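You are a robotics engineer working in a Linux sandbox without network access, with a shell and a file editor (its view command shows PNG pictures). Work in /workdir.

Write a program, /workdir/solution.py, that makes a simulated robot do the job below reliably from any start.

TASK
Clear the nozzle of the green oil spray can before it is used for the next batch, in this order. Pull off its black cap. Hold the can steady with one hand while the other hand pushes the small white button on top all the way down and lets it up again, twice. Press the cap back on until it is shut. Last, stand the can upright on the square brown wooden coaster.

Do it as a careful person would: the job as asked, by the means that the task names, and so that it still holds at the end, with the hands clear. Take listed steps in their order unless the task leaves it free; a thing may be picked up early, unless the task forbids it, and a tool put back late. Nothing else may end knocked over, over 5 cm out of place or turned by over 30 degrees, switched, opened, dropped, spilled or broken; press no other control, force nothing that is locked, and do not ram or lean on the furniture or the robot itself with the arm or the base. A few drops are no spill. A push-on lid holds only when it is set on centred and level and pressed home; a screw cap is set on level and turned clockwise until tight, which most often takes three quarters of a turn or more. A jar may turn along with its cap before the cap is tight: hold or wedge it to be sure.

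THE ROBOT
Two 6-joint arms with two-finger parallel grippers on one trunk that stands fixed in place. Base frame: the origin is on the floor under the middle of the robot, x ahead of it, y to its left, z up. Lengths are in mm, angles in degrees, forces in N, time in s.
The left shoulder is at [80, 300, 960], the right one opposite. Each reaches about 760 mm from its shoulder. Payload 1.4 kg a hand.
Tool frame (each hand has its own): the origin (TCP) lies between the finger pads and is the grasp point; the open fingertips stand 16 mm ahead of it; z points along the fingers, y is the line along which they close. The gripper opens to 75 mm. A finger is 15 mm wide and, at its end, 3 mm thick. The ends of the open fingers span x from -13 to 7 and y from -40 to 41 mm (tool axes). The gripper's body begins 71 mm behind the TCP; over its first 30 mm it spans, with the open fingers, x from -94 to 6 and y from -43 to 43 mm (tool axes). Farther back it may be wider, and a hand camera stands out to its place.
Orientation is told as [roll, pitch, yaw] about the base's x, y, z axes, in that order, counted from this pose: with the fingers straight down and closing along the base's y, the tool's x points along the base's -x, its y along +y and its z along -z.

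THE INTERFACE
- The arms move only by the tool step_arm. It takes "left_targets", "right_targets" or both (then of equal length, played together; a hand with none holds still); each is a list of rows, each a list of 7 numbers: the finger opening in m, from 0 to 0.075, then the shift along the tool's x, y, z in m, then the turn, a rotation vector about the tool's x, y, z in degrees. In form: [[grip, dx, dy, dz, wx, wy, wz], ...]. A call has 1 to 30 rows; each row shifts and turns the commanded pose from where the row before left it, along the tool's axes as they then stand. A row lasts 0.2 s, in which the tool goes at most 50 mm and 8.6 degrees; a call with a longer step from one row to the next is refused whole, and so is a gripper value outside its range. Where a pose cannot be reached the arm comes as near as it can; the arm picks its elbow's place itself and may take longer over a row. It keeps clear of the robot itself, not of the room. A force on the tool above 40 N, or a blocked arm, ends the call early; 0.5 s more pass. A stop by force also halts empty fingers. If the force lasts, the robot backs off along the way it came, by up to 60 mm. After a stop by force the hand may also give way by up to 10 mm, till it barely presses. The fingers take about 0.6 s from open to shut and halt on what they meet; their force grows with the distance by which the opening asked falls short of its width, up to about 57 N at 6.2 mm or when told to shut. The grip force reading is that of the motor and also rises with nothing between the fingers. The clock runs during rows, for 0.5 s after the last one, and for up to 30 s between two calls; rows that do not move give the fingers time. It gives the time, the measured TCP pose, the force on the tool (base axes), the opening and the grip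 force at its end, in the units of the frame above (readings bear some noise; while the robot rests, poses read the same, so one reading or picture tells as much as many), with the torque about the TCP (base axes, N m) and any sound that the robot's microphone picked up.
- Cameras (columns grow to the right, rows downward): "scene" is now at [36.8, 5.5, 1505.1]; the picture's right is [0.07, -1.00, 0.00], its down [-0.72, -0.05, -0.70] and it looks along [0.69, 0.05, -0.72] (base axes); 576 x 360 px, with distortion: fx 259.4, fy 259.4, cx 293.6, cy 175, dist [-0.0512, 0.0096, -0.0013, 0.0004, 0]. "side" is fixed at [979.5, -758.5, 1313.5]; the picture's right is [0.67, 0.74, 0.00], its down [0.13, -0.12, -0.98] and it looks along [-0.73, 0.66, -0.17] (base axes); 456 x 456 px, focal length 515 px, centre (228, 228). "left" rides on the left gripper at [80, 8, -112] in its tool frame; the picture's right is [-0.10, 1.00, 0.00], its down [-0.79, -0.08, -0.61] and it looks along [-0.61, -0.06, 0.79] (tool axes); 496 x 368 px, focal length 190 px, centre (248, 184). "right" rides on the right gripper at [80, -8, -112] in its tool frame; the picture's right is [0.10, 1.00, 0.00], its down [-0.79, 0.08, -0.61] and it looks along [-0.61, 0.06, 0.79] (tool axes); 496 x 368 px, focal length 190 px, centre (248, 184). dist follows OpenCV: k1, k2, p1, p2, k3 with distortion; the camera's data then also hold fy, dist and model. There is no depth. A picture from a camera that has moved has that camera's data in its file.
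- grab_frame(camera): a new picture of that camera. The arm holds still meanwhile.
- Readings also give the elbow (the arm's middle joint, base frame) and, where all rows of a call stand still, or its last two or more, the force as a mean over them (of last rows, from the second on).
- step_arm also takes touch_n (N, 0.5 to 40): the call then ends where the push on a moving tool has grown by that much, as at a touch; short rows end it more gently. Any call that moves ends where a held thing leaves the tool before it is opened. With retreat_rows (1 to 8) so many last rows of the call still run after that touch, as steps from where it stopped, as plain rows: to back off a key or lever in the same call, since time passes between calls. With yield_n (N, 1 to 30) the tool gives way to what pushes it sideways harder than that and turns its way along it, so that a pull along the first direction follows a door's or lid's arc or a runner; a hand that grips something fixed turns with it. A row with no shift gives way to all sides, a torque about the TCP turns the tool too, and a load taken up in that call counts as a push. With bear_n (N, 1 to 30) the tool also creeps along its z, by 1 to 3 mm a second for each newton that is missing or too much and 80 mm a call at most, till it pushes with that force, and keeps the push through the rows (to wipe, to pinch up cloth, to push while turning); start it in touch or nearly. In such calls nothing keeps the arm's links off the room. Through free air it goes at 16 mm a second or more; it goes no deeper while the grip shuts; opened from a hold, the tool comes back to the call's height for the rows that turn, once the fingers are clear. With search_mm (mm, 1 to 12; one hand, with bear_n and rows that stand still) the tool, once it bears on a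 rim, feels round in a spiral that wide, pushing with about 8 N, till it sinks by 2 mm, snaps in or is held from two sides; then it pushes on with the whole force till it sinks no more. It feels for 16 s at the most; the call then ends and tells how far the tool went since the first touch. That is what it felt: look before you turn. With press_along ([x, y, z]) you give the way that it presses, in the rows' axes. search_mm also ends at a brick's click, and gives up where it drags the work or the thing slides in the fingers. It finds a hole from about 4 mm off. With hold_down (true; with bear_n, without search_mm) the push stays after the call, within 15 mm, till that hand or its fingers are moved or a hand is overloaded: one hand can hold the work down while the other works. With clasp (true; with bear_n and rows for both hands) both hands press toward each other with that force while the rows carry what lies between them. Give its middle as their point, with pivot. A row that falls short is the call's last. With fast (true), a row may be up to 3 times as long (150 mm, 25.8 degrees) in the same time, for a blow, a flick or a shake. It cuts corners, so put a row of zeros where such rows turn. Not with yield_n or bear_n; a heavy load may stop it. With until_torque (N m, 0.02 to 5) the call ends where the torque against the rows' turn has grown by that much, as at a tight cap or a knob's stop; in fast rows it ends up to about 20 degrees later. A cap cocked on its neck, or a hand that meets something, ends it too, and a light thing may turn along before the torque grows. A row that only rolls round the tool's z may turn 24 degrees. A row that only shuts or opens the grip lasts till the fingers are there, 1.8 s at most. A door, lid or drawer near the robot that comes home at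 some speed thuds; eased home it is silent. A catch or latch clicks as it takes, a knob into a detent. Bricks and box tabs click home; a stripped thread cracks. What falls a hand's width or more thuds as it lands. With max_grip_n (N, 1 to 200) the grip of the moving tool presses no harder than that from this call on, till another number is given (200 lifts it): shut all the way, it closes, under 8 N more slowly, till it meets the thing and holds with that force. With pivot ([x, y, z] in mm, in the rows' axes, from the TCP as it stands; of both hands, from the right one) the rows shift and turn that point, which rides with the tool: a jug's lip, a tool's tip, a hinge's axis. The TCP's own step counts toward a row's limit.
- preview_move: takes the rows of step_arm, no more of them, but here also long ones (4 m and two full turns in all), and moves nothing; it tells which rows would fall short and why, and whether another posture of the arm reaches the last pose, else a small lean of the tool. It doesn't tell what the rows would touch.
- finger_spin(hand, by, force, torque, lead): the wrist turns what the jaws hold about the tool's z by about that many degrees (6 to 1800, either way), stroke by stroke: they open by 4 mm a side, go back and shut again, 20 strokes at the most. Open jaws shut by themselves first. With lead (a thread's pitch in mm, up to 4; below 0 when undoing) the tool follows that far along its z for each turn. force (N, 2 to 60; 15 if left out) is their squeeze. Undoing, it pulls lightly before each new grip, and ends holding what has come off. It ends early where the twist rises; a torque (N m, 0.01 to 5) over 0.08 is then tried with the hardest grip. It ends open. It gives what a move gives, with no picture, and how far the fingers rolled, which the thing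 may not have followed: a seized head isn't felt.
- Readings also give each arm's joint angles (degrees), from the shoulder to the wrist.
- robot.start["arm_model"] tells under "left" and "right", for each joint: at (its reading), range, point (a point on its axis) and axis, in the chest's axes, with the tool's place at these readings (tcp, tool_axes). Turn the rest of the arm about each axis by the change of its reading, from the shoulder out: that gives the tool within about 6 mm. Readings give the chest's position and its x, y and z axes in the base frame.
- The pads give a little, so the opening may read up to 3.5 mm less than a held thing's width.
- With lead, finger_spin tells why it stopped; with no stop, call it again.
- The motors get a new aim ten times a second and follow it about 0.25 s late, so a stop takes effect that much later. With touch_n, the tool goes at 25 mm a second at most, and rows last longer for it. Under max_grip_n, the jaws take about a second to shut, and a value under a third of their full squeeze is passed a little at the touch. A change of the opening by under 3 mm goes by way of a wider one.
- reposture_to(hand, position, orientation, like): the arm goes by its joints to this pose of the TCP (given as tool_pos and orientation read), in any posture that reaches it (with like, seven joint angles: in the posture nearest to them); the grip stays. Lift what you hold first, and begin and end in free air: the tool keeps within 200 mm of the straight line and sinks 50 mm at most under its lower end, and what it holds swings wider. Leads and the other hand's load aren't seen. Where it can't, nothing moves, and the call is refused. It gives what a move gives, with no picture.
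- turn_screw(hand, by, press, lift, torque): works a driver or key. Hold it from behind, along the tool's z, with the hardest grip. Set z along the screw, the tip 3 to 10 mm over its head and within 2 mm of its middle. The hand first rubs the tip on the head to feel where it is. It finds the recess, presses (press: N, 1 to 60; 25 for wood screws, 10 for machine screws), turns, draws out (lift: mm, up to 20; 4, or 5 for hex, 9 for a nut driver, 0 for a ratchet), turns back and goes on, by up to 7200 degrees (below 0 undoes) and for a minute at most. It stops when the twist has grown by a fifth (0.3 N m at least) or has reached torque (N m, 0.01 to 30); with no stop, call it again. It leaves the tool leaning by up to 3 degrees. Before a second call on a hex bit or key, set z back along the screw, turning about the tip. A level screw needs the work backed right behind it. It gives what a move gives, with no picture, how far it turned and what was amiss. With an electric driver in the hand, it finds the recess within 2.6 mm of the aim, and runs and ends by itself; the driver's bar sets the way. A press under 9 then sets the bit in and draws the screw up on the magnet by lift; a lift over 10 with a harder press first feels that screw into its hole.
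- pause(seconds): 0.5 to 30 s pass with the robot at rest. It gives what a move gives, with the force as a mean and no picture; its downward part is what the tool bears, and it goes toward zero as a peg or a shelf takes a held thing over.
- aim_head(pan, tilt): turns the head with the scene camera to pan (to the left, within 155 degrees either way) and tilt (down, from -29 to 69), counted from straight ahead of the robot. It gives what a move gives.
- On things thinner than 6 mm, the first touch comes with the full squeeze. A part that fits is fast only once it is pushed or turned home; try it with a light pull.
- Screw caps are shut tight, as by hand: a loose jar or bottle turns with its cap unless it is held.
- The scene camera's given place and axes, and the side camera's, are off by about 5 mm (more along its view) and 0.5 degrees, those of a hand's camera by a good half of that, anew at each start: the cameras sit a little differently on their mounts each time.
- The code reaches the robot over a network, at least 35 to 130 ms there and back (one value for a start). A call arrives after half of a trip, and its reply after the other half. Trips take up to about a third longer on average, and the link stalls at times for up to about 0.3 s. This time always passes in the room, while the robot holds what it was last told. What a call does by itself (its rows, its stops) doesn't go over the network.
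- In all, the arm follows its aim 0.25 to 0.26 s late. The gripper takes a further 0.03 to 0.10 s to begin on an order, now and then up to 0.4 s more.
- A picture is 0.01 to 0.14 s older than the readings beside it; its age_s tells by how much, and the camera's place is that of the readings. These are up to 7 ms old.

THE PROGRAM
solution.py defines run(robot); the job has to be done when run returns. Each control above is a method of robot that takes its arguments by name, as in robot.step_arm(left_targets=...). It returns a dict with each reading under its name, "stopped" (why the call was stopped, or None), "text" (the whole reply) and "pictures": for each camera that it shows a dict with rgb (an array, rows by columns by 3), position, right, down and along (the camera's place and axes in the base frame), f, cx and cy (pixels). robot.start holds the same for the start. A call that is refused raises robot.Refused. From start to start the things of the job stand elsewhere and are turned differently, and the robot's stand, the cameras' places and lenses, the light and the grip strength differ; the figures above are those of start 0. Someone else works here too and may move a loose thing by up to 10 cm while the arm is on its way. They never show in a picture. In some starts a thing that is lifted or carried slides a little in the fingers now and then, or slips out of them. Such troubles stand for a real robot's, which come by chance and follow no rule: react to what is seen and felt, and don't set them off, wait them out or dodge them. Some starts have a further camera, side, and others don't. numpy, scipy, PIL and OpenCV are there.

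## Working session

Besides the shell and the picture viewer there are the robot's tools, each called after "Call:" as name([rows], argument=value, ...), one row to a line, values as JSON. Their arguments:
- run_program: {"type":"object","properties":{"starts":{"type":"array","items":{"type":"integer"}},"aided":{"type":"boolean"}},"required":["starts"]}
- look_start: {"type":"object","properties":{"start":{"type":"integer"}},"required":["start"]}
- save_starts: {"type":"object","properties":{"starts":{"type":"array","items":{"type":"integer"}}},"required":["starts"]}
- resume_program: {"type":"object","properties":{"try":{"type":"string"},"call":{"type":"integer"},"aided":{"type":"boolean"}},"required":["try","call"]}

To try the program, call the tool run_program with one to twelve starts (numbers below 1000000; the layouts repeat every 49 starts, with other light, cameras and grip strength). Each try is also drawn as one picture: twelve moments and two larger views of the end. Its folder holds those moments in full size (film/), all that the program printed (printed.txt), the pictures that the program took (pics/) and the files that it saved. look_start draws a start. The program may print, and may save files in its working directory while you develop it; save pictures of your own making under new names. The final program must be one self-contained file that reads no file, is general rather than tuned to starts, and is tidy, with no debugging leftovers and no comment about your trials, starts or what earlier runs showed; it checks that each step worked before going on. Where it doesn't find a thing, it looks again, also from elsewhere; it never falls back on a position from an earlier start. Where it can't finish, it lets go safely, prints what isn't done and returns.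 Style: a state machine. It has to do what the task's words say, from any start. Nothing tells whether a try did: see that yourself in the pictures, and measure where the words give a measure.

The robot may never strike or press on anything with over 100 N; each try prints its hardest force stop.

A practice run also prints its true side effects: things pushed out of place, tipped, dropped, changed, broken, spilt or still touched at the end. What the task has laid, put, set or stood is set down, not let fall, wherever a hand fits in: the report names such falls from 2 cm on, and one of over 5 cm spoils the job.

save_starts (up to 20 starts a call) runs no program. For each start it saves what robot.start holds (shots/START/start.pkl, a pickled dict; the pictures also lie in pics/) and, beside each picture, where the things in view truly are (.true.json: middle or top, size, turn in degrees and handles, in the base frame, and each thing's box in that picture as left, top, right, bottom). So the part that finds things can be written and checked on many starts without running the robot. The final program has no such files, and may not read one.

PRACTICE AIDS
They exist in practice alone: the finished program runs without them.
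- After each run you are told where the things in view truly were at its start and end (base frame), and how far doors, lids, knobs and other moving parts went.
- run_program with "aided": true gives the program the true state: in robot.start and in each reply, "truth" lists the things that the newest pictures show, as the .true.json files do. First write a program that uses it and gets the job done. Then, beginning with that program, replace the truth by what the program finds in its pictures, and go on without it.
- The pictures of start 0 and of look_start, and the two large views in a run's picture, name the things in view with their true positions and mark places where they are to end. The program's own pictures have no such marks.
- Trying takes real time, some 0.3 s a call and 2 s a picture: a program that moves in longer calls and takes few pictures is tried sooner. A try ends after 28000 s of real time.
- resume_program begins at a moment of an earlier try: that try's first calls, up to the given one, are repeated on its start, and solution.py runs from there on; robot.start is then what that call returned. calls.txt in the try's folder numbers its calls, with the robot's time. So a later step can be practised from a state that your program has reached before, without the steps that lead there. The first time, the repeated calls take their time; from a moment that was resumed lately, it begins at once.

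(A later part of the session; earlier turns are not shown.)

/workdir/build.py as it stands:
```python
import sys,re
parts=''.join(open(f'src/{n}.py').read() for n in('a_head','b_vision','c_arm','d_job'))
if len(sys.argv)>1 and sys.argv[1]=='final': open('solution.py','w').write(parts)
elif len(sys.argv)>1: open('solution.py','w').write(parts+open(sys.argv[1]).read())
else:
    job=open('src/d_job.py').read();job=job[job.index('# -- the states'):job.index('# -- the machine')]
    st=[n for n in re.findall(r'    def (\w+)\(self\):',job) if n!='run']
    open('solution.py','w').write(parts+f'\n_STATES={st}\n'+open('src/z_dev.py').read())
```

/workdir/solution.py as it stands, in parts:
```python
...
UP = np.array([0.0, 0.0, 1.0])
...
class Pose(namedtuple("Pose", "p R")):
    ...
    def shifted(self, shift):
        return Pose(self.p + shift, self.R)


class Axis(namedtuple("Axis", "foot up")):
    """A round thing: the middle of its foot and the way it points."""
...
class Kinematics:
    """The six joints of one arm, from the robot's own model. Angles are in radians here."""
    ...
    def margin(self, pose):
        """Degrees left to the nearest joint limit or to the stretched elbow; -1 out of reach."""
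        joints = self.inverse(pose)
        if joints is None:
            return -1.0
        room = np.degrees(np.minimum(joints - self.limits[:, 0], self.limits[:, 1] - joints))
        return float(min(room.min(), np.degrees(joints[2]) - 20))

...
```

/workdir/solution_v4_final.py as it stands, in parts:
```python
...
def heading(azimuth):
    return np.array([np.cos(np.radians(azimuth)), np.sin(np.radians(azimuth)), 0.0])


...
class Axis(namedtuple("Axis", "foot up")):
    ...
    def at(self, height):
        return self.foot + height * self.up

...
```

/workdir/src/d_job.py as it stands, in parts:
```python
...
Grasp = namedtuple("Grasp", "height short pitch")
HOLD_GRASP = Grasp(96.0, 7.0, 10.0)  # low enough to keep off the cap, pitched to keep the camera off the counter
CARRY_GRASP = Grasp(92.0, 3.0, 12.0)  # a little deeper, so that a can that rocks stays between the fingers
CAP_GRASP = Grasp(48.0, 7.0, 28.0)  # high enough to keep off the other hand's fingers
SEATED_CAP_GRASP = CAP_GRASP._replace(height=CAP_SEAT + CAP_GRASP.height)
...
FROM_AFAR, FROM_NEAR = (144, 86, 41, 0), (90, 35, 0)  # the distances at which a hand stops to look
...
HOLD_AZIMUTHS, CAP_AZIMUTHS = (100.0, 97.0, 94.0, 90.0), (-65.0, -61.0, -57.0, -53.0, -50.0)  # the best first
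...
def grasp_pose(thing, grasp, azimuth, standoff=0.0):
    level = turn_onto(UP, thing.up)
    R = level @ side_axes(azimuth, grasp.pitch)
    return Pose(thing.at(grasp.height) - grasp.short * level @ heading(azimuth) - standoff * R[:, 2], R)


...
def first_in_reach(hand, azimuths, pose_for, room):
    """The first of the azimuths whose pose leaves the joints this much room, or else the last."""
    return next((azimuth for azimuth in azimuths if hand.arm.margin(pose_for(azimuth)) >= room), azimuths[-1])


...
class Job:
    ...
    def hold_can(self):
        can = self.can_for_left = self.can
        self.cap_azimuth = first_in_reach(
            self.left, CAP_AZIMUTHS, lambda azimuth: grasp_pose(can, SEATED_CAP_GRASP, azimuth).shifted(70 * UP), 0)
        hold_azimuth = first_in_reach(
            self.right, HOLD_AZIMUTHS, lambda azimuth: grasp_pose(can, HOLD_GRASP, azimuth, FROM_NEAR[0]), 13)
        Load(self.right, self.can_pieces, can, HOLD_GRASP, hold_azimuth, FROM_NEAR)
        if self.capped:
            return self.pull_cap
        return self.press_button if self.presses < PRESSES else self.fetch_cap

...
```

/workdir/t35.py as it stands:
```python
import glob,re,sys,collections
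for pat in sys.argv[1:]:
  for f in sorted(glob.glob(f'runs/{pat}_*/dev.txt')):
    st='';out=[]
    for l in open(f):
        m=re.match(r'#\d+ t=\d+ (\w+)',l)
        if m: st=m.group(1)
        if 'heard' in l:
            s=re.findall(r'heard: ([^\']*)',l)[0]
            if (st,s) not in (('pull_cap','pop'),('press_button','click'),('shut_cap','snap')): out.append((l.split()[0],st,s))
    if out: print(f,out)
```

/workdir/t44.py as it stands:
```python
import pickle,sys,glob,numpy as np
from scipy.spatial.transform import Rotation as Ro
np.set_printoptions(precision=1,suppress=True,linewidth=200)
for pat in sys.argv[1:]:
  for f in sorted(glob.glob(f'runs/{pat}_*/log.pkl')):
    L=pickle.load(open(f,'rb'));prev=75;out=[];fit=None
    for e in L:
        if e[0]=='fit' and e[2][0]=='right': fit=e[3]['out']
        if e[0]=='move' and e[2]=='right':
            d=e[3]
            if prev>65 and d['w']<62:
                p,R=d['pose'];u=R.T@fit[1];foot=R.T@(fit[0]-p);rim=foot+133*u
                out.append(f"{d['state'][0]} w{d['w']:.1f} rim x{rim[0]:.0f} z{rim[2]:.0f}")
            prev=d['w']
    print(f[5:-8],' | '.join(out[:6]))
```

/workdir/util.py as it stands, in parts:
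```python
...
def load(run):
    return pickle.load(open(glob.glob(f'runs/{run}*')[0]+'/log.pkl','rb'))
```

```bash
cd /workdir && cat src/b_vision.py
```

```text
# ---------------------------------------------------------------- vision

# Kinds of edge: the label's side, its top, the foot of its pale top band, the cap's outline.
LABEL, RIM, BAND, DARK = range(4)
Outline = namedtuple("Outline", "points normals kinds parts")


class View:
    """A picture with its camera, evened out for brightness and colour cast."""

    def __init__(self, picture):
        self.origin = np.array(picture["position"], float)
        self.axes = np.array([picture["right"], picture["down"], picture["along"]], float)
        self.focal = np.array([picture["f"], picture.get("fy", picture["f"])])
        self.centre = np.array([picture["cx"], picture["cy"]]) - 0.5
        self.dist = picture.get("dist", (0.0,) * 5)
        rgb = cv2.GaussianBlur(picture["rgb"].astype(np.float32), (0, 0), 0.6)
        bright = np.percentile(rgb.mean(2), 70)
        red, green, blue = np.moveaxis(np.log(rgb * (120 / bright) + 10), 2, 0)
        light, over_red, over_blue = (red + green + blue) / 3, green - red, green - blue
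        grey = self.grey_pixels(light, over_blue - over_red, over_blue + over_red)
        over_red, over_blue = over_red - np.median(over_red[grey]), over_blue - np.median(over_blue[grey])
        greenness = np.clip((over_red - 0.03) / 0.08, 0, 1) * np.clip((over_blue - 0.1) / 0.12, 0, 1)
        self.maps = np.dstack([light, over_red, over_blue, greenness]).astype(np.float32)

    @staticmethod
    def grey_pixels(light, warmth, green):
        """Walls and crockery: bright, less green than the can, and colder than the wood without being blue."""
        chosen = light >= np.median(light)
        chosen &= green <= np.percentile(green[chosen], 60)
        cold, warm = np.percentile(warmth[chosen], (10, 45))
        return chosen & (warmth >= cold) & (warmth <= warm)

    def hide_rows(self, first):
        self.maps[first:] = np.nan

    def project(self, points):
        local = (points - self.origin) @ self.axes.T
        depth = np.maximum(local[..., 2], 1.0)
        x, y = local[..., 0] / depth, local[..., 1] / depth
        k1, k2, p1, p2, k3 = self.dist
        r = np.minimum(x * x + y * y, 4.0)
        gain = 1 + r * (k1 + r * (k2 + r * k3))
        bent = (x * gain + 2 * p1 * x * y + p2 * (r + 2 * x * x),
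                y * gain + 2 * p2 * x * y + p1 * (r + 2 * y * y))
        return np.stack(bent, -1) * self.focal + self.centre

    def sample(self, points):
        """Light, green over red, green over blue and greenness at these points; NaN outside the picture."""
        pixels = self.project(points).astype(np.float32)
        count = pixels.size // 2
        flat = np.resize(pixels, (count // 256 + 1, 256, 2))
        values = cv2.remap(self.maps, flat, None, cv2.INTER_LINEAR,
                           borderMode=cv2.BORDER_CONSTANT, borderValue=(np.nan,) * 4)
        return np.moveaxis(values.reshape(-1, 4)[:count].reshape(pixels.shape[:-1] + (4,)), -1, 0)


def outline(view, foot, up, pieces):
    """Points on the outline of round things (N feet and axes), with normals one pixel long.

    A piece is (shape, kind, radius, low, high). The shape "sides" gives both edges from low to high;
    "top" and "bottom" give the outermost arc of an end, "ring" the near arc.
    """
    foot, up = foot[:, None], up[:, None]
    to_camera = view.origin - foot
    camera_height = dot(to_camera, up)
    across = to_camera - camera_height * up
    distance = np.linalg.norm(across, axis=-1, keepdims=True)
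    near = across / distance
    side = np.cross(up, near)
    points, normals, kinds, parts = [], [], [], []
    for shape, kind, radius, low, high in pieces:
        grazing = np.arccos(np.minimum(radius / distance, 1.0))
        if shape == "sides":
            heights = np.linspace(low, high, max(4, int((high - low) / 4)))[None, :, None]
            edges = [(sign * grazing, heights) for sign in (-1, 1)]
        else:
            spread = np.linspace(-0.85, 0.85, 14)[None, :, None]
            far = {"top": camera_height > high, "bottom": camera_height < high, "ring": False}[shape]
            edges = [(np.where(far, np.pi + spread * (np.pi - grazing), spread * grazing), high)]
        for angle, height in edges:
            radial = np.cos(angle) * near + np.sin(angle) * side
            point = foot + height * up + radius * radial
            ray = point - view.origin
            if shape == "sides":
                normal = np.broadcast_to(radial, point.shape)
            else:
                normal = unit(np.cross(np.cross(up, radial), ray))
                normal = normal * np.sign(dot(normal, up)) * (-1 if shape == "bottom" else 1)
            points.append(point)
            normals.append(normal * (ray @ view.axes[2])[..., None] / view.focal[0])
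            kinds += [kind] * point.shape[1]
            parts += [len(points) - 1] * point.shape[1]
    return Outline(np.concatenate(points, 1), np.concatenate(normals, 1), np.array(kinds), np.array(parts))


def edge_step(view, points, normals, kinds, reach):
    """How strongly the colour changes across outline points, in the way their kind calls for."""
    light, over_red, over_blue, _ = view.sample(points - reach * normals) - view.sample(points + reach * normals)
    any_step = np.sqrt((light / 0.25) ** 2 + (over_red / 0.15) ** 2 + (over_blue / 0.2) ** 2)
    choices = [any_step, over_blue / 0.25, over_red / 0.15, np.maximum(-light / 0.35, 0.3 * any_step)]
    return np.nan_to_num(np.choose(kinds, choices))


def edge_score(view, line, reach):
    """For each outline point, how well the picture bears it out (about 1 at best)."""
    points, normals, kinds = line.points, line.normals, line.kinds
    ray = unit(points - view.origin)
    across = np.tanh(edge_step(view, points, normals, kinds, reach))
    along = np.tanh(np.abs(edge_step(view, points, np.cross(ray, normals), kinds, reach)))
    outside = np.nan_to_num(view.sample(points + (reach + 1.5) * normals))
    inside = np.nan_to_num(view.sample(points - (reach + 1.5) * normals))
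    black = np.clip((4.7 - inside[0]) / 0.7, 0, 1) * (1 - inside[3]) * (inside[0] > 0)
    fitting = np.choose(kinds, [0.85 + 0.15 * inside[3], inside[3] * 0.5 + 0.5, inside[3], 0.6 + 0.4 * black])
    return (across - 0.6 * along) * fitting - 0.8 * outside[3] * (kinds != BAND)


CAN_BODY = [("sides", LABEL, CAN_RADIUS, 12, LABEL_TOP - 2), ("ring", RIM, CAN_RADIUS, 0, LABEL_TOP),
            ("ring", BAND, CAN_RADIUS, 0, LABEL_TOP - BAND_WIDTH)]
CAPPED_CAN = CAN_BODY + [("sides", DARK, CAP_RADIUS, CAP_SEAT + 4, CAP_SEAT + CAP_HEIGHT - 4),
                         ("top", DARK, CAP_RADIUS - 1, 0, CAP_SEAT + CAP_HEIGHT)]
LOOSE_CAP = [("sides", DARK, CAP_RADIUS, 3, CAP_HEIGHT - 4), ("top", DARK, CAP_RADIUS - 1, 0, CAP_HEIGHT),
             ("bottom", DARK, CAP_RADIUS, 0, 0)]


class RoundFit:
    """Fits a round thing's outline in one view, about a guess.

    The five unknowns are the shift of its axis point at the given height, and its lean.
    """

    def __init__(self, view, pieces, guess, height, spread, most_lean):
        self.view, self.pieces, self.height, self.most_lean = view, pieces, height, most_lean
        self.spread = np.array([spread[0], spread[0], spread[1]] + [np.radians(spread[2])] * 2)
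        self.guess, self.frame = guess, turn_onto(UP, guess.up)

    def axes(self, values):
        real = np.atleast_2d(values) * self.spread
        up = unit(np.column_stack([real[:, 3:], np.ones(len(real))])) @ self.frame.T
        return self.guess.at(self.height) + real[:, :3] @ self.frame.T - self.height * up, up

    def line(self, values):
        return outline(self.view, *self.axes(values), self.pieces)

    def values_of(self, foot, up):
        lean = up @ self.frame
        shift = (foot + self.height * up - self.guess.at(self.height)) @ self.frame
        return np.column_stack([shift, lean[:, :2] / lean[:, 2:]]) / self.spread

    def score(self, cloud, reach):
        too_steep = self.axes(cloud)[1][:, 2] < np.cos(np.radians(self.most_lean))
        return edge_score(self.view, self.line(cloud), reach).mean(1) - 0.003 * np.sum(cloud ** 2, -1) - too_steep

    def side_planes(self, sign):
        """Normals of the planes through the camera and the best straight edges near one side of the guess."""
        sides = [piece for piece in self.pieces if piece[0] == "sides"]
        line = outline(self.view, self.guess.foot[None], self.guess.up[None], sides)
        chosen = line.parts % 2 == (sign > 0)
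        points, normals = line.points[0, chosen], line.normals[0, chosen]
        pixel = np.linalg.norm(normals, axis=1, keepdims=True)
        step, normals = np.median(pixel) / 2, normals / pixel
        count = int(min(3 * self.spread[0], 40) / step)
        offsets = np.arange(-count, count + 1) * step
        beside = Outline(points + offsets[:, None, None] * normals, normals * pixel, line.kinds[chosen], None)
        table = edge_score(self.view, beside, 1.2)
        ends = np.arange(len(offsets))
        share = (points - points[0]) @ self.guess.up / ((points[-1] - points[0]) @ self.guess.up)
        sums = sum(table[np.rint(ends[:, None] * (1 - t) + ends * t).astype(int), k] for k, t in enumerate(share))
        lean = (offsets[:, None] - offsets) / np.linalg.norm(points[-1] - points[0]) / self.spread[3]
        sums = (sums / len(share) - 0.008 * lean ** 2).astype(np.float32)
        low, high = np.nonzero(sums == cv2.dilate(sums, np.ones((5, 5))))
        best = np.argsort(-sums[low, high])[:14]
        inward = (sides[0][2] - sides[-1][2]) * normals[-1]
        planes = unit(np.cross(points[0] + offsets[low[best], None] * normals[0] - self.view.origin,
                               points[-1] + inward + offsets[high[best], None] * normals[-1] - self.view.origin))
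        return planes * np.sign(planes @ normals[0])[:, None]

    def side_pairs(self):
        """The axes that pairs of straight edges call for, each at several heights."""
        first, second = self.side_planes(-1), self.side_planes(1)
        first, second = np.repeat(first, len(second), 0), np.tile(second, (len(first), 1))
        up = unit(np.cross(first, second) + 1e-9)
        up *= np.sign(up @ self.guess.up)[:, None]
        on_axis = self.view.origin - self.pieces[0][2] * (first + second) / np.maximum(1 + dot(first, second), 1e-3)
        foot = on_axis + (dot(self.guess.at(self.height) - on_axis, up) - self.height) * up
        values = self.values_of(foot, up)
        values = values[np.argsort(np.sum(values ** 2, 1))[:100]]
        heights = np.outer(np.linspace(-2.5, 2.5, 31), [0, 0, 1, 0, 0])
        return (values[:, None] + heights).reshape(-1, 5)

    def narrow(self, cloud, reaches):
        """A shrinking random search for the outline that the picture bears out best."""
        random = np.random.default_rng(0)
        for reach in reaches:
            best = cloud[np.argsort(-self.score(cloud, reach))[:20]]
            steps = random.multivariate_normal(np.zeros(5), np.cov(best.T) + 1e-3 * np.eye(5), 400)
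            cloud = np.vstack([best, best[random.integers(0, 20, 400)] + steps * random.uniform(0.1, 1.0, (400, 1))])
        return cloud[0]

    def search(self):
        scattered = np.random.default_rng(0).normal(size=(1500, 5))
        found = np.array([self.narrow(scattered, (5, 4, 3, 2, 1.5, 1.2, 1.2)),
                          self.narrow(self.side_pairs(), (1.5, 1.2, 1.2, 1.2))])
        return found[self.score(found, 1.2).argmax()]

    def refine(self, values):
        """Pulls the outline onto the steepest edge next to each of its points."""
        offsets = np.arange(-2.0, 2.01, 0.2)
        for _ in range(2):
            line = self.line(values)
            points, normals = line.points[0], line.normals[0]
            beside = points + offsets[:, None, None] * normals
            peak = edge_step(self.view, beside, normals, line.kinds, 0.8).argmax(0)
            edge = points + offsets[peak, None] * normals
            weight = np.sqrt(np.clip(edge_score(self.view, line._replace(points=edge[None]), 1.2)[0], 0, 1))
            weight *= (peak > 0) & (peak < len(offsets) - 1)

            def misses(trial):
                off = dot(self.line(trial).points[0] - edge, normals)[:, 0] / dot(normals, normals)[:, 0]
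                soft = np.sign(off) * np.sqrt(np.log1p((off / 0.5) ** 2))
                return np.concatenate([1.2 * weight * soft, trial])

            values = least_squares(misses, values, max_nfev=12).x
        return values

    def solve(self):
        """The axis found, and how well the picture bears out the part of its outline that is in view."""
        rough = self.search()
        values = self.refine(rough)
        if self.score(values, 1.2)[0] < 0.92 * self.score(rough, 1.2)[0]:
            values = rough
        line = self.line(values)
        each = edge_score(self.view, line, 1.5)[0]
        foot, up = self.axes(values)
        in_view = np.isfinite(self.view.sample(line.points)[0, 0])
        return Axis(foot[0], up[0]), float(each.sum() / max(in_view.sum(), 30))


def counter_grid(x_range, y_range, step, height=COUNTER_Z):
    x, y = np.meshgrid(np.arange(*x_range, step), np.arange(*y_range, step), indexing="ij")
    return np.dstack([x, y, np.full(x.shape, height)])


def best_upright(view, pieces, feet, body):
    """Of the given places on the counter, where an upright round thing fits best, and how well.

    body(feet) tells how much the thing's inside looks the part there, from 0 to 1.
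    """
    feet = feet[np.argsort(-body(feet))[:1500]]
    for step, reach in ((1.5, 2.0), (0.5, 1.2), (0.0, 1.2)):
        line = outline(view, feet, np.tile(UP, (len(feet), 1)), pieces)
        score = edge_score(view, line, reach).mean(1) * np.minimum(2 * body(feet), 1)
        best = feet[score.argmax()]
        feet = best + step * counter_grid((-5, 6), (-5, 6), 1, 0).reshape(-1, 3)
    return Axis(best, UP), float(score.max())


def front_face(view, feet, radius, heights):
    """The maps on the side of upright round things that faces the camera."""
    near = unit((view.origin - feet) * [1, 1, 0])
    side = np.cross(UP, near)
    points = [feet + radius * (np.cos(a) * near + np.sin(a) * side) + h * UP for a in (-0.7, 0, 0.7) for h in heights]
    return np.nan_to_num(view.sample(np.stack(points, 1)))


def blackness(maps):
    return np.mean(np.clip((4.3 - maps[0]) / 0.6, 0, 1) * (maps[0] > 0) * (1 - maps[3]), 1)


def black_top(view, feet):
    return blackness(front_face(view, feet, CAP_RADIUS, (145, 165, 185)))


def find_can(view, capped, stand=COUNTER_Z):
    """The can standing on the counter: a green body, under a black top if it is capped."""
    def body(feet):
        green = front_face(view, feet, CAN_RADIUS, (50, 70, 90, 105, 118))[3].mean(1)
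        return green * black_top(view, feet) if capped else green

    pieces = (CAPPED_CAN if capped else CAN_BODY) + [("bottom", LABEL, CAN_RADIUS, 0, 0)]
    return best_upright(view, pieces, counter_grid((300, 900), (-560, 560), 4, stand).reshape(-1, 3), body)


def find_cap(view, near):
    """The cap standing on the counter, within 15 cm of a place."""
    def body(feet):
        return blackness(front_face(view, feet, CAP_RADIUS, (8, 22, 38, 54)))

    feet = counter_grid((near[0] - 150, near[0] + 150), (near[1] - 150, near[1] + 150), 3).reshape(-1, 3)
    return best_upright(view, LOOSE_CAP, feet, body)


def square_score(view, middles, yaws, reach):
    """How well the dark rim of a dull brown square shows against the lighter wood of the counter."""
    angles = np.radians(yaws[:, None] + [0, 90, 180, 270])
    out = np.dstack([np.cos(angles), np.sin(angles), 0 * angles])[:, :, None]
    rim = middles[:, None, None] + out * COASTER_SIDE / 2 + np.cross(UP, out) * np.linspace(-38, 38, 9)[:, None]
    facing = dot(out, view.origin - rim) > 0
    top = rim + UP * COASTER_HEIGHT
    around = view.sample(np.where(facing, rim, top) + reach * out)
    line = view.sample(np.where(facing, (rim + top) / 2, top) - (reach - 3) * out)
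    face = view.sample(top - (reach + 5) * out)
    step = np.tanh((around[0] - line[0]) / 0.6) * np.clip((around[0] - face[0]) / 0.15 + 0.3, 0, 1)
    valley = 0.6 + 0.4 * np.tanh((face[0] - line[0]) / 0.2)
    brown = np.clip((face[2] - face[1] - 0.05) / 0.1, 0, 1) * np.clip((around[2] - around[1] - 0.15) / 0.12, 0, 1)
    return np.nan_to_num(step * valley * brown * (1 - face[3])).mean((1, 2))


def find_coaster(view, can):
    """The middle of the square brown coaster, and how well it shows. The can may stand on it."""
    feet = counter_grid((300, 900), (-560, 400), 6).reshape(-1, 3)
    face = view.sample(feet[:, None] + counter_grid((-24, 25), (-24, 25), 24, COASTER_HEIGHT).reshape(-1, 3))
    ring = view.sample(feet[:, None] + np.array([78 * heading(a) for a in range(0, 360, 30)]))
    darker = np.nan_to_num(np.median(ring[0], 1) - face[0].mean(1) - face[0].std(1))
    brown = np.clip(np.nan_to_num(face[2] - face[1] - 0.05) / 0.1, 0, 1).mean(1)
    feet = np.vstack([feet[np.argsort(-np.minimum(darker, 0.4) * brown)[:500]],
                      feet[np.linalg.norm((feet - can)[:, :2], axis=1) < 75]])
    middles, yaws = np.repeat(feet, 15, 0), np.tile(np.arange(0, 90, 6.0), len(feet))
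    nudges = np.stack(np.meshgrid(*[np.arange(-2, 3)] * 3), -1).reshape(-1, 3)
    for step, reach, keep in ((2.0, 6, 20), (0.7, 4, 2), (0.0, 4, 1)):
        score = square_score(view, middles, yaws, reach)
        best = np.argsort(-score)[:keep]
        middles = (middles[best, None] + step * nudges * [1, 1, 0]).reshape(-1, 3)
        yaws = (yaws[best, None] + step * nudges[:, 2]).ravel()
    return middles[0], float(score.max())


def find_edge(view):
    """The x of the counter's front edge: where its wood colour begins."""
    maps = view.sample(counter_grid((250, 700), (-200, 260), 2))
    woody = np.nan_to_num(np.clip(-maps[1], 0, 0.3) + 0.5 * np.clip(maps[2], 0, 0.6)) * (maps[0] > 3.6)
    profile = np.median(woody, 1)
    rise = [profile[k:k + 25].mean() - profile[k - 10:k].mean() for k in range(10, len(profile) - 25)]
    return 250 + 2.0 * (10 + int(np.argmax(rise))), float(max(rise))
```

```bash
cd /workdir && python - <<'E'
p='src/d_job.py';s=open(p).read()
a='CARRY_GRASP = Grasp(92.0, 3.0, 12.0)  # a little deeper, so that a can that rocks stays between the fingers\n'
b='CARRY_GRASP = Grasp(92.0, 6.0, 12.0)  # no deeper, or the roots of the fingers would pinch the cap\n'
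assert a in s;s=s.replace(a,b)
a='''            self.right, HOLD_AZIMUTHS, lambda azimuth: grasp_pose(can, HOLD_GRASP, azimuth, FROM_NEAR[0]), 13)
'''
b='''            self.right, HOLD_AZIMUTHS,
            lambda azimuth: grasp_pose(can, HOLD_GRASP, azimuth, FROM_NEAR[0]).shifted([15, 0, 30]), 5)
'''
assert a in s;s=s.replace(a,b)
open(p,'w').write(s)
E
python build.py final && python - <<'E'
import numpy as np,pickle,glob
exec(open('/workdir/solution.py').read())
np.set_printoptions(precision=0,suppress=True,linewidth=200)
st=pickle.load(open(sorted(glob.glob('/workdir/shots/*/start.pkl'))[0],'rb'))
K=Kinematics(st['arm_model']['right'],np.array(st['chest position']))
for y in (100,140,180):
 for x in (400,450,480,495,510,520,530,540,555,570):
  c=Axis(np.array([x,y,940.]),UP)
  print(x,y,*[np.array([K.margin(grasp_pose(c,HOLD_GRASP,a,s).shifted(np.array(d))) for a in (100,97,94,90,86)]) for s,d in((90,[0,0,0]),(90,[15,0,30]),(0,[0,0,0]),(0,[15,0,15]))])
E
```

```text
400 100 [13. 16. 19. 24. 28.] [13. 15. 18. 23. 27.] [23. 26. 30. 34. 39.] [22. 25. 28. 33. 38.]
450 100 [12. 14. 17. 21. 26.] [11. 14. 16. 20. 25.] [20. 23. 26. 31. 35.] [19. 22. 25. 30. 34.]
480 100 [11. 13. 16. 20. 24.] [11. 13. 15. 19. 24.] [19. 22. 25. 29. 33.] [18. 21. 24. 28. 33.]
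495 100 [11. 13. 15. 19. 24.] [-1. 12. 15. 19. 23.] [18. 21. 24. 28. 33.] [17. 20. 23. 27. 32.]
510 100 [10. 12. 15. 19. 23.] [-1. 12. 14. 18. 22.] [17. 20. 23. 27. 32.] [14. 20. 23. 27. 31.]
520 100 [-3. 12. 15. 18. 23.] [-1. -1. 14. 18. 22.] [17. 20. 23. 27. 31.] [-1. 18. 22. 26. 31.]
530 100 [-1. 12. 14. 18. 22.] [-1. -1. 14. 18. 22.] [15. 19. 22. 26. 31.] [-1.  4. 20. 26. 30.]
540 100 [-1. 11. 14. 18. 22.] [-1. -1. -1. 17. 21.] [-4. 19. 22. 26. 30.] [-1. -1.  9. 24. 30.]
555 100 [-1. -1. 14. 17. 21.] [-1. -1. -1. 17. 21.] [-1. -1. 16. 25. 30.] [-1. -1. -1.  9. 23.]
570 100 [-1. -1. -1. 17. 21.] [-1. -1. -1. -1. 21.] [-1. -1. -1. 17. 28.] [-1. -1. -1. -1.  8.]
400 140 [17. 20. 24. 29. 34.] [17. 20. 23. 28. 33.] [27. 30. 34. 38. 43.] [26. 29. 32. 37. 42.]
450 140 [15. 18. 21. 26. 30.] [14. 17. 20. 25. 29.] [24. 27. 30. 35. 39.] [23. 26. 29. 34. 38.]
480 140 [14. 17. 20. 24. 29.] [13. 16. 19. 23. 28.] [22. 25. 28. 33. 37.] [21. 24. 27. 32. 36.]
495 140 [13. 16. 19. 23. 28.] [-0. 16. 19. 23. 27.] [21. 24. 27. 32. 36.] [15. 24. 27. 31. 35.]
510 140 [13. 16. 19. 23. 27.] [-1. 12. 18. 22. 27.] [21. 24. 27. 31. 35.] [-1. 12. 22. 30. 35.]
520 140 [ 8. 15. 18. 22. 27.] [-1. -1. 18. 22. 26.] [11. 22. 26. 30. 35.] [-1. -1. 13. 25. 33.]
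530 140 [-1. 15. 18. 22. 26.] [-1. -1. 12. 21. 26.] [-1. 13. 24. 30. 34.] [-1. -1. -1. 18. 27.]
540 140 [-1. 11. 17. 22. 26.] [-1. -1. -1. 21. 25.] [-1. -1. 15. 26. 34.] [-1. -1. -1.  6. 20.]
555 140 [-1. -1. 16. 21. 25.] [-1. -1. -1. 10. 25.] [-1. -1. -1. 14. 25.] [-1. -1. -1. -1.  2.]
570 140 [-1. -1. -1. 21. 25.] [-1. -1. -1. -1. 18.] [-1. -1. -1. -1. 12.] [-1. -1. -1. -1. -1.]
400 180 [21. 25. 28. 33. 38.] [20. 24. 27. 32. 37.] [30. 34. 37. 42. 47.] [29. 33. 36. 41. 46.]
450 180 [19. 22. 25. 30. 35.] [18. 21. 24. 29. 34.] [27. 30. 34. 38. 43.] [26. 29. 33. 37. 42.]
480 180 [17. 20. 24. 28. 33.] [15. 20. 23. 27. 32.] [25. 28. 32. 36. 41.] [ 9. 20. 27. 35. 40.]
495 180 [17. 20. 23. 27. 32.] [-1. 19. 22. 27. 31.] [16. 25. 31. 35. 40.] [-1.  2. 16. 26. 33.]
510 180 [15. 19. 22. 27. 31.] [-1. -1. 21. 26. 31.] [-1. 12. 22. 30. 37.] [-1. -1. -1. 15. 25.]
520 180 [-1. 19. 22. 26. 31.] [-1. -1. 12. 25. 30.] [-1. -1. 13. 24. 32.] [-1. -1. -1.  1. 18.]
530 180 [-1. 14. 21. 26. 30.] [-1. -1. -1. 23. 30.] [-1. -1. -1. 17. 26.] [-1. -1. -1. -1.  7.]
540 180 [-1. -1. 21. 25. 30.] [-1. -1. -1. 14. 29.] [-1. -1. -1.  5. 19.] [-1. -1. -1. -1. -1.]
555 180 [-1. -1.  2. 25. 29.] [-1. -1. -1. -1. 19.] [-1. -1. -1. -1. -1.] [-1. -1. -1. -1. -1.]
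570 180 [-1. -1. -1. 13. 28.] [-1. -1. -1. -1. -5.] [-1. -1. -1. -1. -1.] [-1. -1. -1. -1. -1.]
```

```bash
cd /workdir && python - <<'E'
p='src/d_job.py';s=open(p).read()
a='''        self.cap_azimuth = first_in_reach(
            self.left, CAP_AZIMUTHS, lambda azimuth: grasp_pose(can, SEATED_CAP_GRASP, azimuth).shifted(70 * UP), 0)
        hold_azimuth = first_in_reach(
            self.right, HOLD_AZIMUTHS,
            lambda azimuth: grasp_pose(can, HOLD_GRASP, azimuth, FROM_NEAR[0]).shifted([15, 0, 30]), 5)
'''
b='''        self.cap_azimuth = first_in_reach(
            self.left, CAP_AZIMUTHS, lambda azimuth: grasp_pose(can, SEATED_CAP_GRASP, azimuth).shifted(70 * UP), 0)
        beyond = Axis(can.at(30) + 15 * heading(0), UP)
        hold_azimuth = first_in_reach(
            self.right, HOLD_AZIMUTHS, lambda azimuth: grasp_pose(beyond, HOLD_GRASP, azimuth, FROM_NEAR[0]), 13)
'''
assert a in s;s=s.replace(a,b)
open(p,'w').write(s)
E
python build.py
```

```text
(no output)
```

Call:
run_program(starts=[514,516,401,406,411,400], aided=true)

```text
start 514: the program ran to its end; ended at 280 s after 224 calls; force stops 0; side effects: none; picture: runs/051_start514/film.png
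truly, at the start (base frame, mm): oil spray can middle [609.0, 57.0, 1016.0], turned 15.0 degrees; wooden coaster middle [643.0, -84.0, 944.0], turned -179.0 degrees; spray can cap middle [609.0, 57.0, 1104.0], turned 15.0 degrees; right baking cupboard door middle [568.0, -396.0, 525.0], turned to 0.0 degrees (shut 0.0, open 108.0)
truly, at the end (base frame, mm): oil spray can middle [643.0, -81.0, 1025.0], turned 37.0 degrees; wooden coaster middle [643.0, -84.0, 944.0], turned -179.0 degrees; spray can cap middle [643.0, -81.0, 1113.0], turned 35.0 degrees
truly, parts that move: right baking cupboard door turns from 0 (shut) to 108 (open) degrees: 0 at the start, 0 to 0 on the way, 0 at the end; spray button slides from 0 (shut) to 3 (open) mm: -0 at the start, -0 to 2.7 on the way, -0 at the end; top drawer slides from 0 (shut) to 615 (open) mm: 0 at the start, 0 to 0 on the way, 0 at the end
Done.

start 516: the program ran to its end; ended at 260 s after 218 calls; force stops 0; side effects: none; picture: runs/051_start516/film.png
truly, at the start (base frame, mm): oil spray can middle [550.0, 129.0, 1016.0], turned -161.0 degrees; wooden coaster middle [517.0, -108.0, 944.0], turned 80.0 degrees; spray can cap middle [550.0, 129.0, 1104.0], turned -161.0 degrees; right baking cupboard door middle [468.0, -396.0, 525.0], turned to 0.0 degrees (shut 0.0, open 108.0)
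truly, at the end (base frame, mm): oil spray can middle [508.0, -115.0, 1025.0], turned -146.0 degrees; spray button middle [508.0, -115.0, 1110.0], slid to -0.0 (shut 0.0, open 3.0); wooden coaster middle [517.0, -108.0, 944.0], turned 80.0 degrees; spray can cap middle [508.0, -115.0, 1113.0], turned -141.0 degrees
truly, parts that move: right baking cupboard door turns from 0 (shut) to 108 (open) degrees: 0 at the start, 0 to 0 on the way, 0 at the end; spray button slides from 0 (shut) to 3 (open) mm: -0 at the start, -0 to 2.7 on the way, -0 at the end
Done.

start 401: the program ran to its end; ended at 276 s after 224 calls; force stops 0; side effects: none; picture: runs/051_start401/film.png
truly, at the start (base frame, mm): oil spray can middle [673.0, 70.0, 1016.0], turned -31.0 degrees; wooden coaster middle [546.0, -200.0, 944.0], turned 68.0 degrees; right baking cupboard door middle [518.0, -346.0, 525.0], turned to 0.0 degrees (shut 0.0, open 108.0)
truly, at the end (base frame, mm): oil spray can middle [544.0, -198.0, 1025.0], turned -32.0 degrees; wooden coaster middle [546.0, -200.0, 944.0], turned 68.0 degrees; spray can cap middle [544.0, -198.0, 1113.0], turned -34.0 degrees
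truly, parts that move: right baking cupboard door turns from 0 (shut) to 108 (open) degrees: 0 at the start, 0 to 0 on the way, 0 at the end; spray button slides from 0 (shut) to 3 (open) mm: -0 at the start, -0 to 2.2 on the way, -0 at the end
Done.

start 406: the program ran to its end; ended at 266 s after 215 calls; force stops 0; side effects: none; picture: runs/051_start406/film.png
truly, at the start (base frame, mm): oil spray can middle [463.0, -78.0, 1016.0], turned 51.0 degrees; wooden coaster middle [430.0, -198.0, 944.0], turned -8.0 degrees; spray can cap middle [463.0, -78.0, 1104.0], turned 51.0 degrees
truly, at the end (base frame, mm): oil spray can middle [425.0, -201.0, 1025.0], turned 77.0 degrees; wooden coaster middle [430.0, -198.0, 944.0], turned -8.0 degrees; spray can cap middle [425.0, -201.0, 1113.0], turned 75.0 degrees; measuring jug middle [715.0, -540.0, 1012.0], turned -70.0 degrees
truly, parts that move: spray button slides from 0 (shut) to 3 (open) mm: -0 at the start, -0 to 2.7 on the way, -0 at the end; top drawer slides from 0 (shut) to 615 (open) mm: 0 at the start, 0 to 0 on the way, 0 at the end
Done.

start 411: the program ran to its end; ended at 264 s after 215 calls; force stops 0; side effects: none; picture: runs/051_start411/film.png
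truly, at the start (base frame, mm): oil spray can middle [563.0, 194.0, 1016.0], turned -82.0 degrees; wooden coaster middle [476.0, -182.0, 944.0], turned -11.0 degrees; spray can cap middle [563.0, 194.0, 1104.0], turned -82.0 degrees
truly, at the end (base frame, mm): oil spray can middle [468.0, -181.0, 1025.0], turned -81.0 degrees; wooden coaster middle [476.0, -182.0, 944.0], turned -11.0 degrees; spray can cap middle [468.0, -181.0, 1113.0], turned -84.0 degrees; measuring jug middle [715.0, -440.0, 1012.0], turned -70.0 degrees
truly, parts that move: spray button slides from 0 (shut) to 3 (open) mm: -0 at the start, -0 to 3 on the way, -0 at the end
Done.

start 400: the program ran to its end; ended at 273 s after 215 calls; force stops 0; side effects: none; picture: runs/051_start400/film.png
truly, at the start (base frame, mm): oil spray can middle [595.0, 150.0, 1016.0], turned -14.0 degrees; wooden coaster middle [660.0, -148.0, 944.0], turned 46.0 degrees; spray can cap middle [595.0, 150.0, 1104.0], turned -14.0 degrees; right baking cupboard door middle [518.0, -346.0, 525.0], turned to 0.0 degrees (shut 0.0, open 108.0)
truly, at the end (base frame, mm): oil spray can middle [655.0, -144.0, 1025.0], turned 21.0 degrees; wooden coaster middle [660.0, -148.0, 944.0], turned 46.0 degrees; spray can cap middle [655.0, -144.0, 1113.0], turned 17.0 degrees
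truly, parts that move: right baking cupboard door turns from 0 (shut) to 108 (open) degrees: 0 at the start, 0 to 0 on the way, 0 at the end; kitchen scale tare button slides from 0 (shut) to 2 (open) mm: -0 at the start, -0 to -0 on the way, -0 at the end; spray button slides from 0 (shut) to 3 (open) mm: -0 at the start, -0 to 2.3 on the way, -0 at the end
Done.
```

```bash
cd /workdir && python t35.py 051 && python t44.py 051 && python build.py final && awk 'length>120' solution.py | wc -l && grep -n "truth\|open(" solution.py; diff solution.py solution_v4_final.py
```

```text
051_start400 b w54.9 rim x-39 z-2 | h w55.3 rim x-36 z-2 | s w54.6 rim x-41 z-3
051_start401 h w54.9 rim x-39 z0 | s w54.7 rim x-41 z-3
051_start406 b w55.3 rim x-42 z-3 | h w55.4 rim x-37 z0 | s w54.9 rim x-41 z-4
051_start411 h w55.4 rim x-39 z0 | s w55.1 rim x-41 z-3
051_start514 b w55.4 rim x-42 z-3 | h w55.4 rim x-37 z-2 | s w55.4 rim x-41 z-3
051_start516 b w55.1 rim x-39 z-3 | h w55.1 rim x-37 z1 | s w55.1 rim x-42 z-0
0
657c657
< CARRY_GRASP = Grasp(92.0, 6.0, 12.0)  # no deeper, or the roots of the fingers would pinch the cap
---
> CARRY_GRASP = Grasp(92.0, 3.0, 12.0)  # a little deeper, so that a can that rocks stays between the fingers
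948d947
<         beyond = Axis(can.at(30) + 15 * heading(0), UP)
950c949
<             self.right, HOLD_AZIMUTHS, lambda azimuth: grasp_pose(beyond, HOLD_GRASP, azimuth, FROM_NEAR[0]), 13)
---
>             self.right, HOLD_AZIMUTHS, lambda azimuth: grasp_pose(can, HOLD_GRASP, azimuth, FROM_NEAR[0]), 13)
```

```bash
cd /workdir && sed -i 's/# no deeper, or the roots of the fingers would pinch the cap/# low and shallow, to keep the fingers off the cap/' src/d_job.py && python build.py final && sed -n 652,662p solution.py && python -m pyflakes solution.py 2>&1 | head; rm -rf src_v5; cp -r src src_v5; cp solution.py solution_v5_final.py
```

```text
# ---------------------------------------------------------------- the job

# How a hand takes a thing: the tool point's height on its axis, how far short of the axis, the pitch.
Grasp = namedtuple("Grasp", "height short pitch")
HOLD_GRASP = Grasp(96.0, 7.0, 10.0)  # low enough to keep off the cap, pitched to keep the camera off the counter
CARRY_GRASP = Grasp(92.0, 6.0, 12.0)  # low and shallow, to keep the fingers off the cap
CAP_GRASP = Grasp(48.0, 7.0, 28.0)  # high enough to keep off the other hand's fingers
SEATED_CAP_GRASP = CAP_GRASP._replace(height=CAP_SEAT + CAP_GRASP.height)
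ON_BUTTON = Grasp(BUTTON_TOP + 7.0, 0.0, 12.0)
FROM_AFAR, FROM_NEAR = (144, 86, 41, 0), (90, 35, 0)  # the distances at which a hand stops to look

python3.13: No module named pyflakes
```

Call:
run_program(starts=[524,525,526,527,528,529,530,531,532,533,534,535])

```text
start 524: the program ran to its end; ended at 263 s after 227 calls; force stops 0; side effects: none; picture: runs/052_start524/film.png
truly, at the start (base frame, mm): oil spray can middle [491.0, 101.0, 1016.0], turned 40.0 degrees; wooden coaster middle [503.0, -242.0, 944.0], turned 101.0 degrees; spray can cap middle [491.0, 101.0, 1104.0], turned 40.0 degrees; right baking cupboard door middle [468.0, -396.0, 525.0], turned to 0.0 degrees (shut 0.0, open 108.0)
truly, at the end (base frame, mm): oil spray can middle [503.0, -250.0, 1025.0], turned 53.0 degrees; spray button middle [503.0, -250.0, 1110.0], slid to -0.0 (shut 0.0, open 3.0); wooden coaster middle [503.0, -242.0, 944.0], turned 101.0 degrees; spray can cap middle [503.0, -250.0, 1113.0], turned 60.0 degrees
truly, parts that move: right baking cupboard door turns from 0 (shut) to 108 (open) degrees: 0 at the start, 0 to 0 on the way, 0 at the end; spray button slides from 0 (shut) to 3 (open) mm: -0 at the start, -0 to 3 on the way, -0 at the end
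Done.

start 525: the program ran to its end; ended at 694 s after 570 calls; force stops 0; side effects: none; picture: runs/052_start525/film.png
truly, at the start (base frame, mm): oil spray can middle [584.0, 125.0, 1016.0], turned 115.0 degrees; wooden coaster middle [519.0, -67.0, 944.0], turned 50.0 degrees; spray can cap middle [584.0, 125.0, 1104.0], turned 115.0 degrees; sponge middle [650.0, -525.0, 926.0]
truly, at the end (base frame, mm): oil spray can middle [516.0, -65.0, 1025.0], turned 131.0 degrees; wooden coaster middle [519.0, -67.0, 944.0], turned 50.0 degrees; spray can cap middle [516.0, -65.0, 1113.0], turned 113.0 degrees; measuring jug middle [715.0, -340.0, 1012.0], turned -70.0 degrees; sponge middle [650.0, -525.0, 926.0]
truly, parts that move: kitchen scale tare button slides from 0 (shut) to 2 (open) mm: -0 at the start, -0 to -0 on the way, -0 at the end; spray button slides from 0 (shut) to 3 (open) mm: -0 at the start, -0 to 2.7 on the way, -0 at the end
Setback: the cap did not snap shut
Setback: the cap did not snap shut
Setback: the cap did not snap shut
Setback: the cap did not snap shut
Setback: the cap did not snap shut
Done.

start 526: the program ran to its end; ended at 259 s after 210 calls; force stops 0; side effects: none; picture: runs/052_start526/film.png
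truly, at the start (base frame, mm): oil spray can middle [466.0, -35.0, 1016.0], turned 9.0 degrees; wooden coaster middle [429.0, -278.0, 944.0], turned 130.0 degrees; spray can cap middle [466.0, -35.0, 1104.0], turned 9.0 degrees
truly, at the end (base frame, mm): oil spray can middle [432.0, -282.0, 1025.0], turned 27.0 degrees; wooden coaster middle [429.0, -278.0, 944.0], turned 130.0 degrees; spray can cap middle [432.0, -282.0, 1113.0], turned 30.0 degrees
truly, parts that move: spray button slides from 0 (shut) to 3 (open) mm: -0 at the start, -0 to 2.7 on the way, -0 at the end; top drawer slides from 0 (shut) to 615 (open) mm: 0 at the start, 0 to 0 on the way, 0 at the end
Done.

start 527: the program ran to its end; ended at 250 s after 209 calls; force stops 0; side effects: none; picture: runs/052_start527/film.png
truly, at the start (base frame, mm): oil spray can middle [544.0, 194.0, 1016.0], turned -20.0 degrees; wooden coaster middle [577.0, -154.0, 944.0], turned 83.0 degrees; spray can cap middle [544.0, 194.0, 1104.0], turned -20.0 degrees
truly, at the end (base frame, mm): oil spray can middle [580.0, -150.0, 1025.0], turned -6.0 degrees; wooden coaster middle [577.0, -154.0, 944.0], turned 83.0 degrees; spray can cap middle [580.0, -150.0, 1113.0], turned -1.0 degrees; measuring jug middle [715.0, -440.0, 1012.0], turned -70.0 degrees
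truly, parts that move: spray button slides from 0 (shut) to 3 (open) mm: -0 at the start, -0 to 2.8 on the way, -0 at the end; kitchen scale tare button slides from 0 (shut) to 2 (open) mm: -0 at the start, -0 to -0 on the way, -0 at the end
Done.

start 528: the program ran to its end; ended at 269 s after 225 calls; force stops 0; side effects: none; picture: runs/052_start528/film.png
truly, at the start (base frame, mm): oil spray can middle [604.0, 97.0, 1016.0], turned -136.0 degrees; wooden coaster middle [650.0, -102.0, 944.0], turned -149.0 degrees; spray can cap middle [604.0, 97.0, 1104.0], turned -136.0 degrees; right baking cupboard door middle [568.0, -396.0, 525.0], turned to 0.0 degrees (shut 0.0, open 108.0)
truly, at the end (base frame, mm): oil spray can middle [653.0, -107.0, 1025.0], turned -116.0 degrees; wooden coaster middle [650.0, -102.0, 944.0], turned -149.0 degrees; spray can cap middle [653.0, -107.0, 1113.0], turned -125.0 degrees
truly, parts that move: right baking cupboard door turns from 0 (shut) to 108 (open) degrees: 0 at the start, 0 to 0 on the way, 0 at the end; spray button slides from 0 (shut) to 3 (open) mm: -0 at the start, -0 to 1.9 on the way, -0 at the end; top drawer slides from 0 (shut) to 615 (open) mm: 0 at the start, 0 to 0 on the way, 0 at the end
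Done.

start 529: the program ran to its end; ended at 267 s after 225 calls; force stops 0; side effects: none; picture: runs/052_start529/film.png
truly, at the start (base frame, mm): oil spray can middle [618.0, 242.0, 1016.0], turned -138.0 degrees; wooden coaster middle [646.0, -144.0, 944.0], turned 48.0 degrees; spray can cap middle [618.0, 242.0, 1104.0], turned -138.0 degrees; right baking cupboard door middle [518.0, -246.0, 525.0], turned to 0.0 degrees (shut 0.0, open 108.0); left baking cupboard door middle [518.0, 182.0, 525.0], turned to 0.0 degrees (shut 0.0, open 108.0)
truly, at the end (base frame, mm): oil spray can middle [647.0, -141.0, 1025.0], turned -134.0 degrees; wooden coaster middle [646.0, -144.0, 944.0], turned 48.0 degrees; spray can cap middle [647.0, -141.0, 1113.0], turned -135.0 degrees
truly, parts that move: right baking cupboard door turns from 0 (shut) to 108 (open) degrees: 0 at the start, 0 to 0 on the way, 0 at the end; left baking cupboard door turns from 0 (shut) to 108 (open) degrees: 0 at the start, 0 to 0 on the way, 0 at the end; spray button slides from 0 (shut) to 3 (open) mm: -0 at the start, -0 to 2.8 on the way, -0 at the end
Done.

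start 530: the program ran to its end; ended at 431 s after 327 calls; force stops 0; side effects: none; picture: runs/052_start530/film.png
truly, at the start (base frame, mm): oil spray can middle [577.0, -93.0, 1016.0], turned 97.0 degrees; wooden coaster middle [544.0, -254.0, 944.0], turned -39.0 degrees
truly, at the end (base frame, mm): oil spray can middle [407.0, 96.0, 1016.0], turned 130.0 degrees; spray button middle [407.0, 96.0, 1101.0], slid to -0.0 (shut 0.0, open 3.0); wooden coaster middle [544.0, -254.0, 944.0], turned -39.0 degrees; spray can cap middle [421.0, 238.0, 971.0], turned 151.0 degrees; measuring jug middle [715.0, -540.0, 1012.0], turned -70.0 degrees
truly, parts that move: kitchen scale tare button slides from 0 (shut) to 2 (open) mm: -0 at the start, -0 to -0 on the way, -0 at the end; spray button slides from 0 (shut) to 3 (open) mm: -0 at the start, -0 to 2.7 on the way, -0 at the end; top drawer slides from 0 (shut) to 615 (open) mm: 0 at the start, 0 to 0 on the way, 0 at the end
Setback: the left hand does not see what it is after
Setback: the left hand does not see what it is after
Setback: the left hand does not see what it is after
Setback: the left hand does not see what it is after
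Setback: the left hand does not see what it is after
Setback: the left hand does not see what it is after
Setback: the left hand does not see what it is after
Not done: pressing the button twice, shutting the cap, standing the can on the coaster

start 531: the program ran to its end; ended at 267 s after 217 calls; force stops 0; side effects: none; picture: runs/052_start531/film.png
truly, at the start (base frame, mm): oil spray can middle [493.0, 50.0, 1016.0], turned -12.0 degrees; wooden coaster middle [535.0, -188.0, 944.0], turned -148.0 degrees; spray can cap middle [493.0, 50.0, 1104.0], turned -12.0 degrees; right baking cupboard door middle [468.0, -396.0, 525.0], turned to 0.0 degrees (shut 0.0, open 108.0)
truly, at the end (base frame, mm): oil spray can middle [535.0, -188.0, 1025.0], turned 4.0 degrees; wooden coaster middle [535.0, -188.0, 944.0], turned -148.0 degrees; spray can cap middle [535.0, -188.0, 1113.0], turned 2.0 degrees
truly, parts that move: right baking cupboard door turns from 0 (shut) to 108 (open) degrees: 0 at the start, 0 to 0 on the way, 0 at the end; spray button slides from 0 (shut) to 3 (open) mm: -0 at the start, -0 to 2.3 on the way, -0 at the end; top drawer slides from 0 (shut) to 615 (open) mm: 0 at the start, 0 to 0 on the way, 0 at the end
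Done.

start 532: the program ran to its end; ended at 246 s after 206 calls; force stops 0; side effects: none; picture: runs/052_start532/film.png
truly, at the start (base frame, mm): oil spray can middle [526.0, 163.0, 1016.0], turned -9.0 degrees; wooden coaster middle [520.0, -124.0, 944.0], turned -120.0 degrees; spray can cap middle [526.0, 163.0, 1104.0], turned -9.0 degrees; sponge middle [650.0, -525.0, 926.0]
truly, at the end (base frame, mm): oil spray can middle [519.0, -127.0, 1025.0], turned 4.0 degrees; wooden coaster middle [520.0, -124.0, 944.0], turned -120.0 degrees; spray can cap middle [519.0, -127.0, 1113.0], turned -1.0 degrees; measuring jug middle [715.0, -340.0, 1012.0], turned -70.0 degrees; sponge middle [650.0, -525.0, 926.0]
truly, parts that move: kitchen scale tare button slides from 0 (shut) to 2 (open) mm: -0 at the start, -0 to -0 on the way, -0 at the end; spray button slides from 0 (shut) to 3 (open) mm: -0 at the start, -0 to 3 on the way, -0 at the end; kettle switch turns from 0 (shut) to 14 (open) degrees: 0 at the start, 0 to 0 on the way, 0 at the end
Done.

start 533: the program ran to its end; ended at 290 s after 232 calls; force stops 0; side effects: none; picture: runs/052_start533/film.png
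truly, at the start (base frame, mm): oil spray can middle [554.0, 192.0, 1016.0], turned -23.0 degrees; wooden coaster middle [567.0, -167.0, 944.0], turned -28.0 degrees; spray can cap middle [554.0, 192.0, 1104.0], turned -23.0 degrees
truly, at the end (base frame, mm): oil spray can middle [569.0, -165.0, 1025.0], turned -10.0 degrees; wooden coaster middle [568.0, -167.0, 944.0], turned -28.0 degrees; spray can cap middle [569.0, -165.0, 1113.0], turned -11.0 degrees; measuring jug middle [715.0, -440.0, 1012.0], turned -70.0 degrees
truly, parts that move: spray button slides from 0 (shut) to 3 (open) mm: -0 at the start, -0 to 3 on the way, -0 at the end; kitchen scale tare button slides from 0 (shut) to 2 (open) mm: -0 at the start, -0 to -0 on the way, -0 at the end; kettle switch turns from 0 (shut) to 14 (open) degrees: 0 at the start, 0 to 0 on the way, 0 at the end
Done.

start 534: the program ran to its end; ended at 235 s after 191 calls; force stops 0; side effects: none; picture: runs/052_start534/film.png
truly, at the start (base frame, mm): oil spray can middle [599.0, 103.0, 1016.0], turned 66.0 degrees; wooden coaster middle [427.0, -152.0, 944.0], turned -59.0 degrees; spray can cap middle [599.0, 103.0, 1104.0], turned 66.0 degrees
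truly, at the end (base frame, mm): oil spray can middle [423.0, -152.0, 1025.0], turned 88.0 degrees; wooden coaster middle [427.0, -152.0, 944.0], turned -59.0 degrees; spray can cap middle [423.0, -152.0, 1113.0], turned 90.0 degrees; measuring jug middle [715.0, -440.0, 1012.0], turned -70.0 degrees
truly, parts that move: kitchen scale tare button slides from 0 (shut) to 2 (open) mm: -0 at the start, -0 to -0 on the way, -0 at the end; spray button slides from 0 (shut) to 3 (open) mm: -0 at the start, -0 to 3 on the way, -0 at the end
Done.

start 535: the program ran to its end; ended at 262 s after 208 calls; force stops 0; side effects: none; picture: runs/052_start535/film.png
truly, at the start (base frame, mm): oil spray can middle [577.0, 86.0, 1016.0], turned -23.0 degrees; wooden coaster middle [479.0, -37.0, 944.0], turned -102.0 degrees; right baking cupboard door middle [468.0, -396.0, 525.0], turned to 0.0 degrees (shut 0.0, open 108.0); spray can cap middle [577.0, 86.0, 1104.0], turned -23.0 degrees
truly, at the end (base frame, mm): oil spray can middle [481.0, -45.0, 1025.0], turned -5.0 degrees; wooden coaster middle [479.0, -37.0, 944.0], turned -102.0 degrees; spray can cap middle [481.0, -45.0, 1113.0], turned -4.0 degrees
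truly, parts that move: right baking cupboard door turns from 0 (shut) to 108 (open) degrees: 0 at the start, 0 to 0 on the way, 0 at the end; spray button slides from 0 (shut) to 3 (open) mm: -0 at the start, -0 to 3 on the way, -0 at the end; top drawer slides from 0 (shut) to 615 (open) mm: 0 at the start, 0 to 0 on the way, 0 at the end
Done.
```

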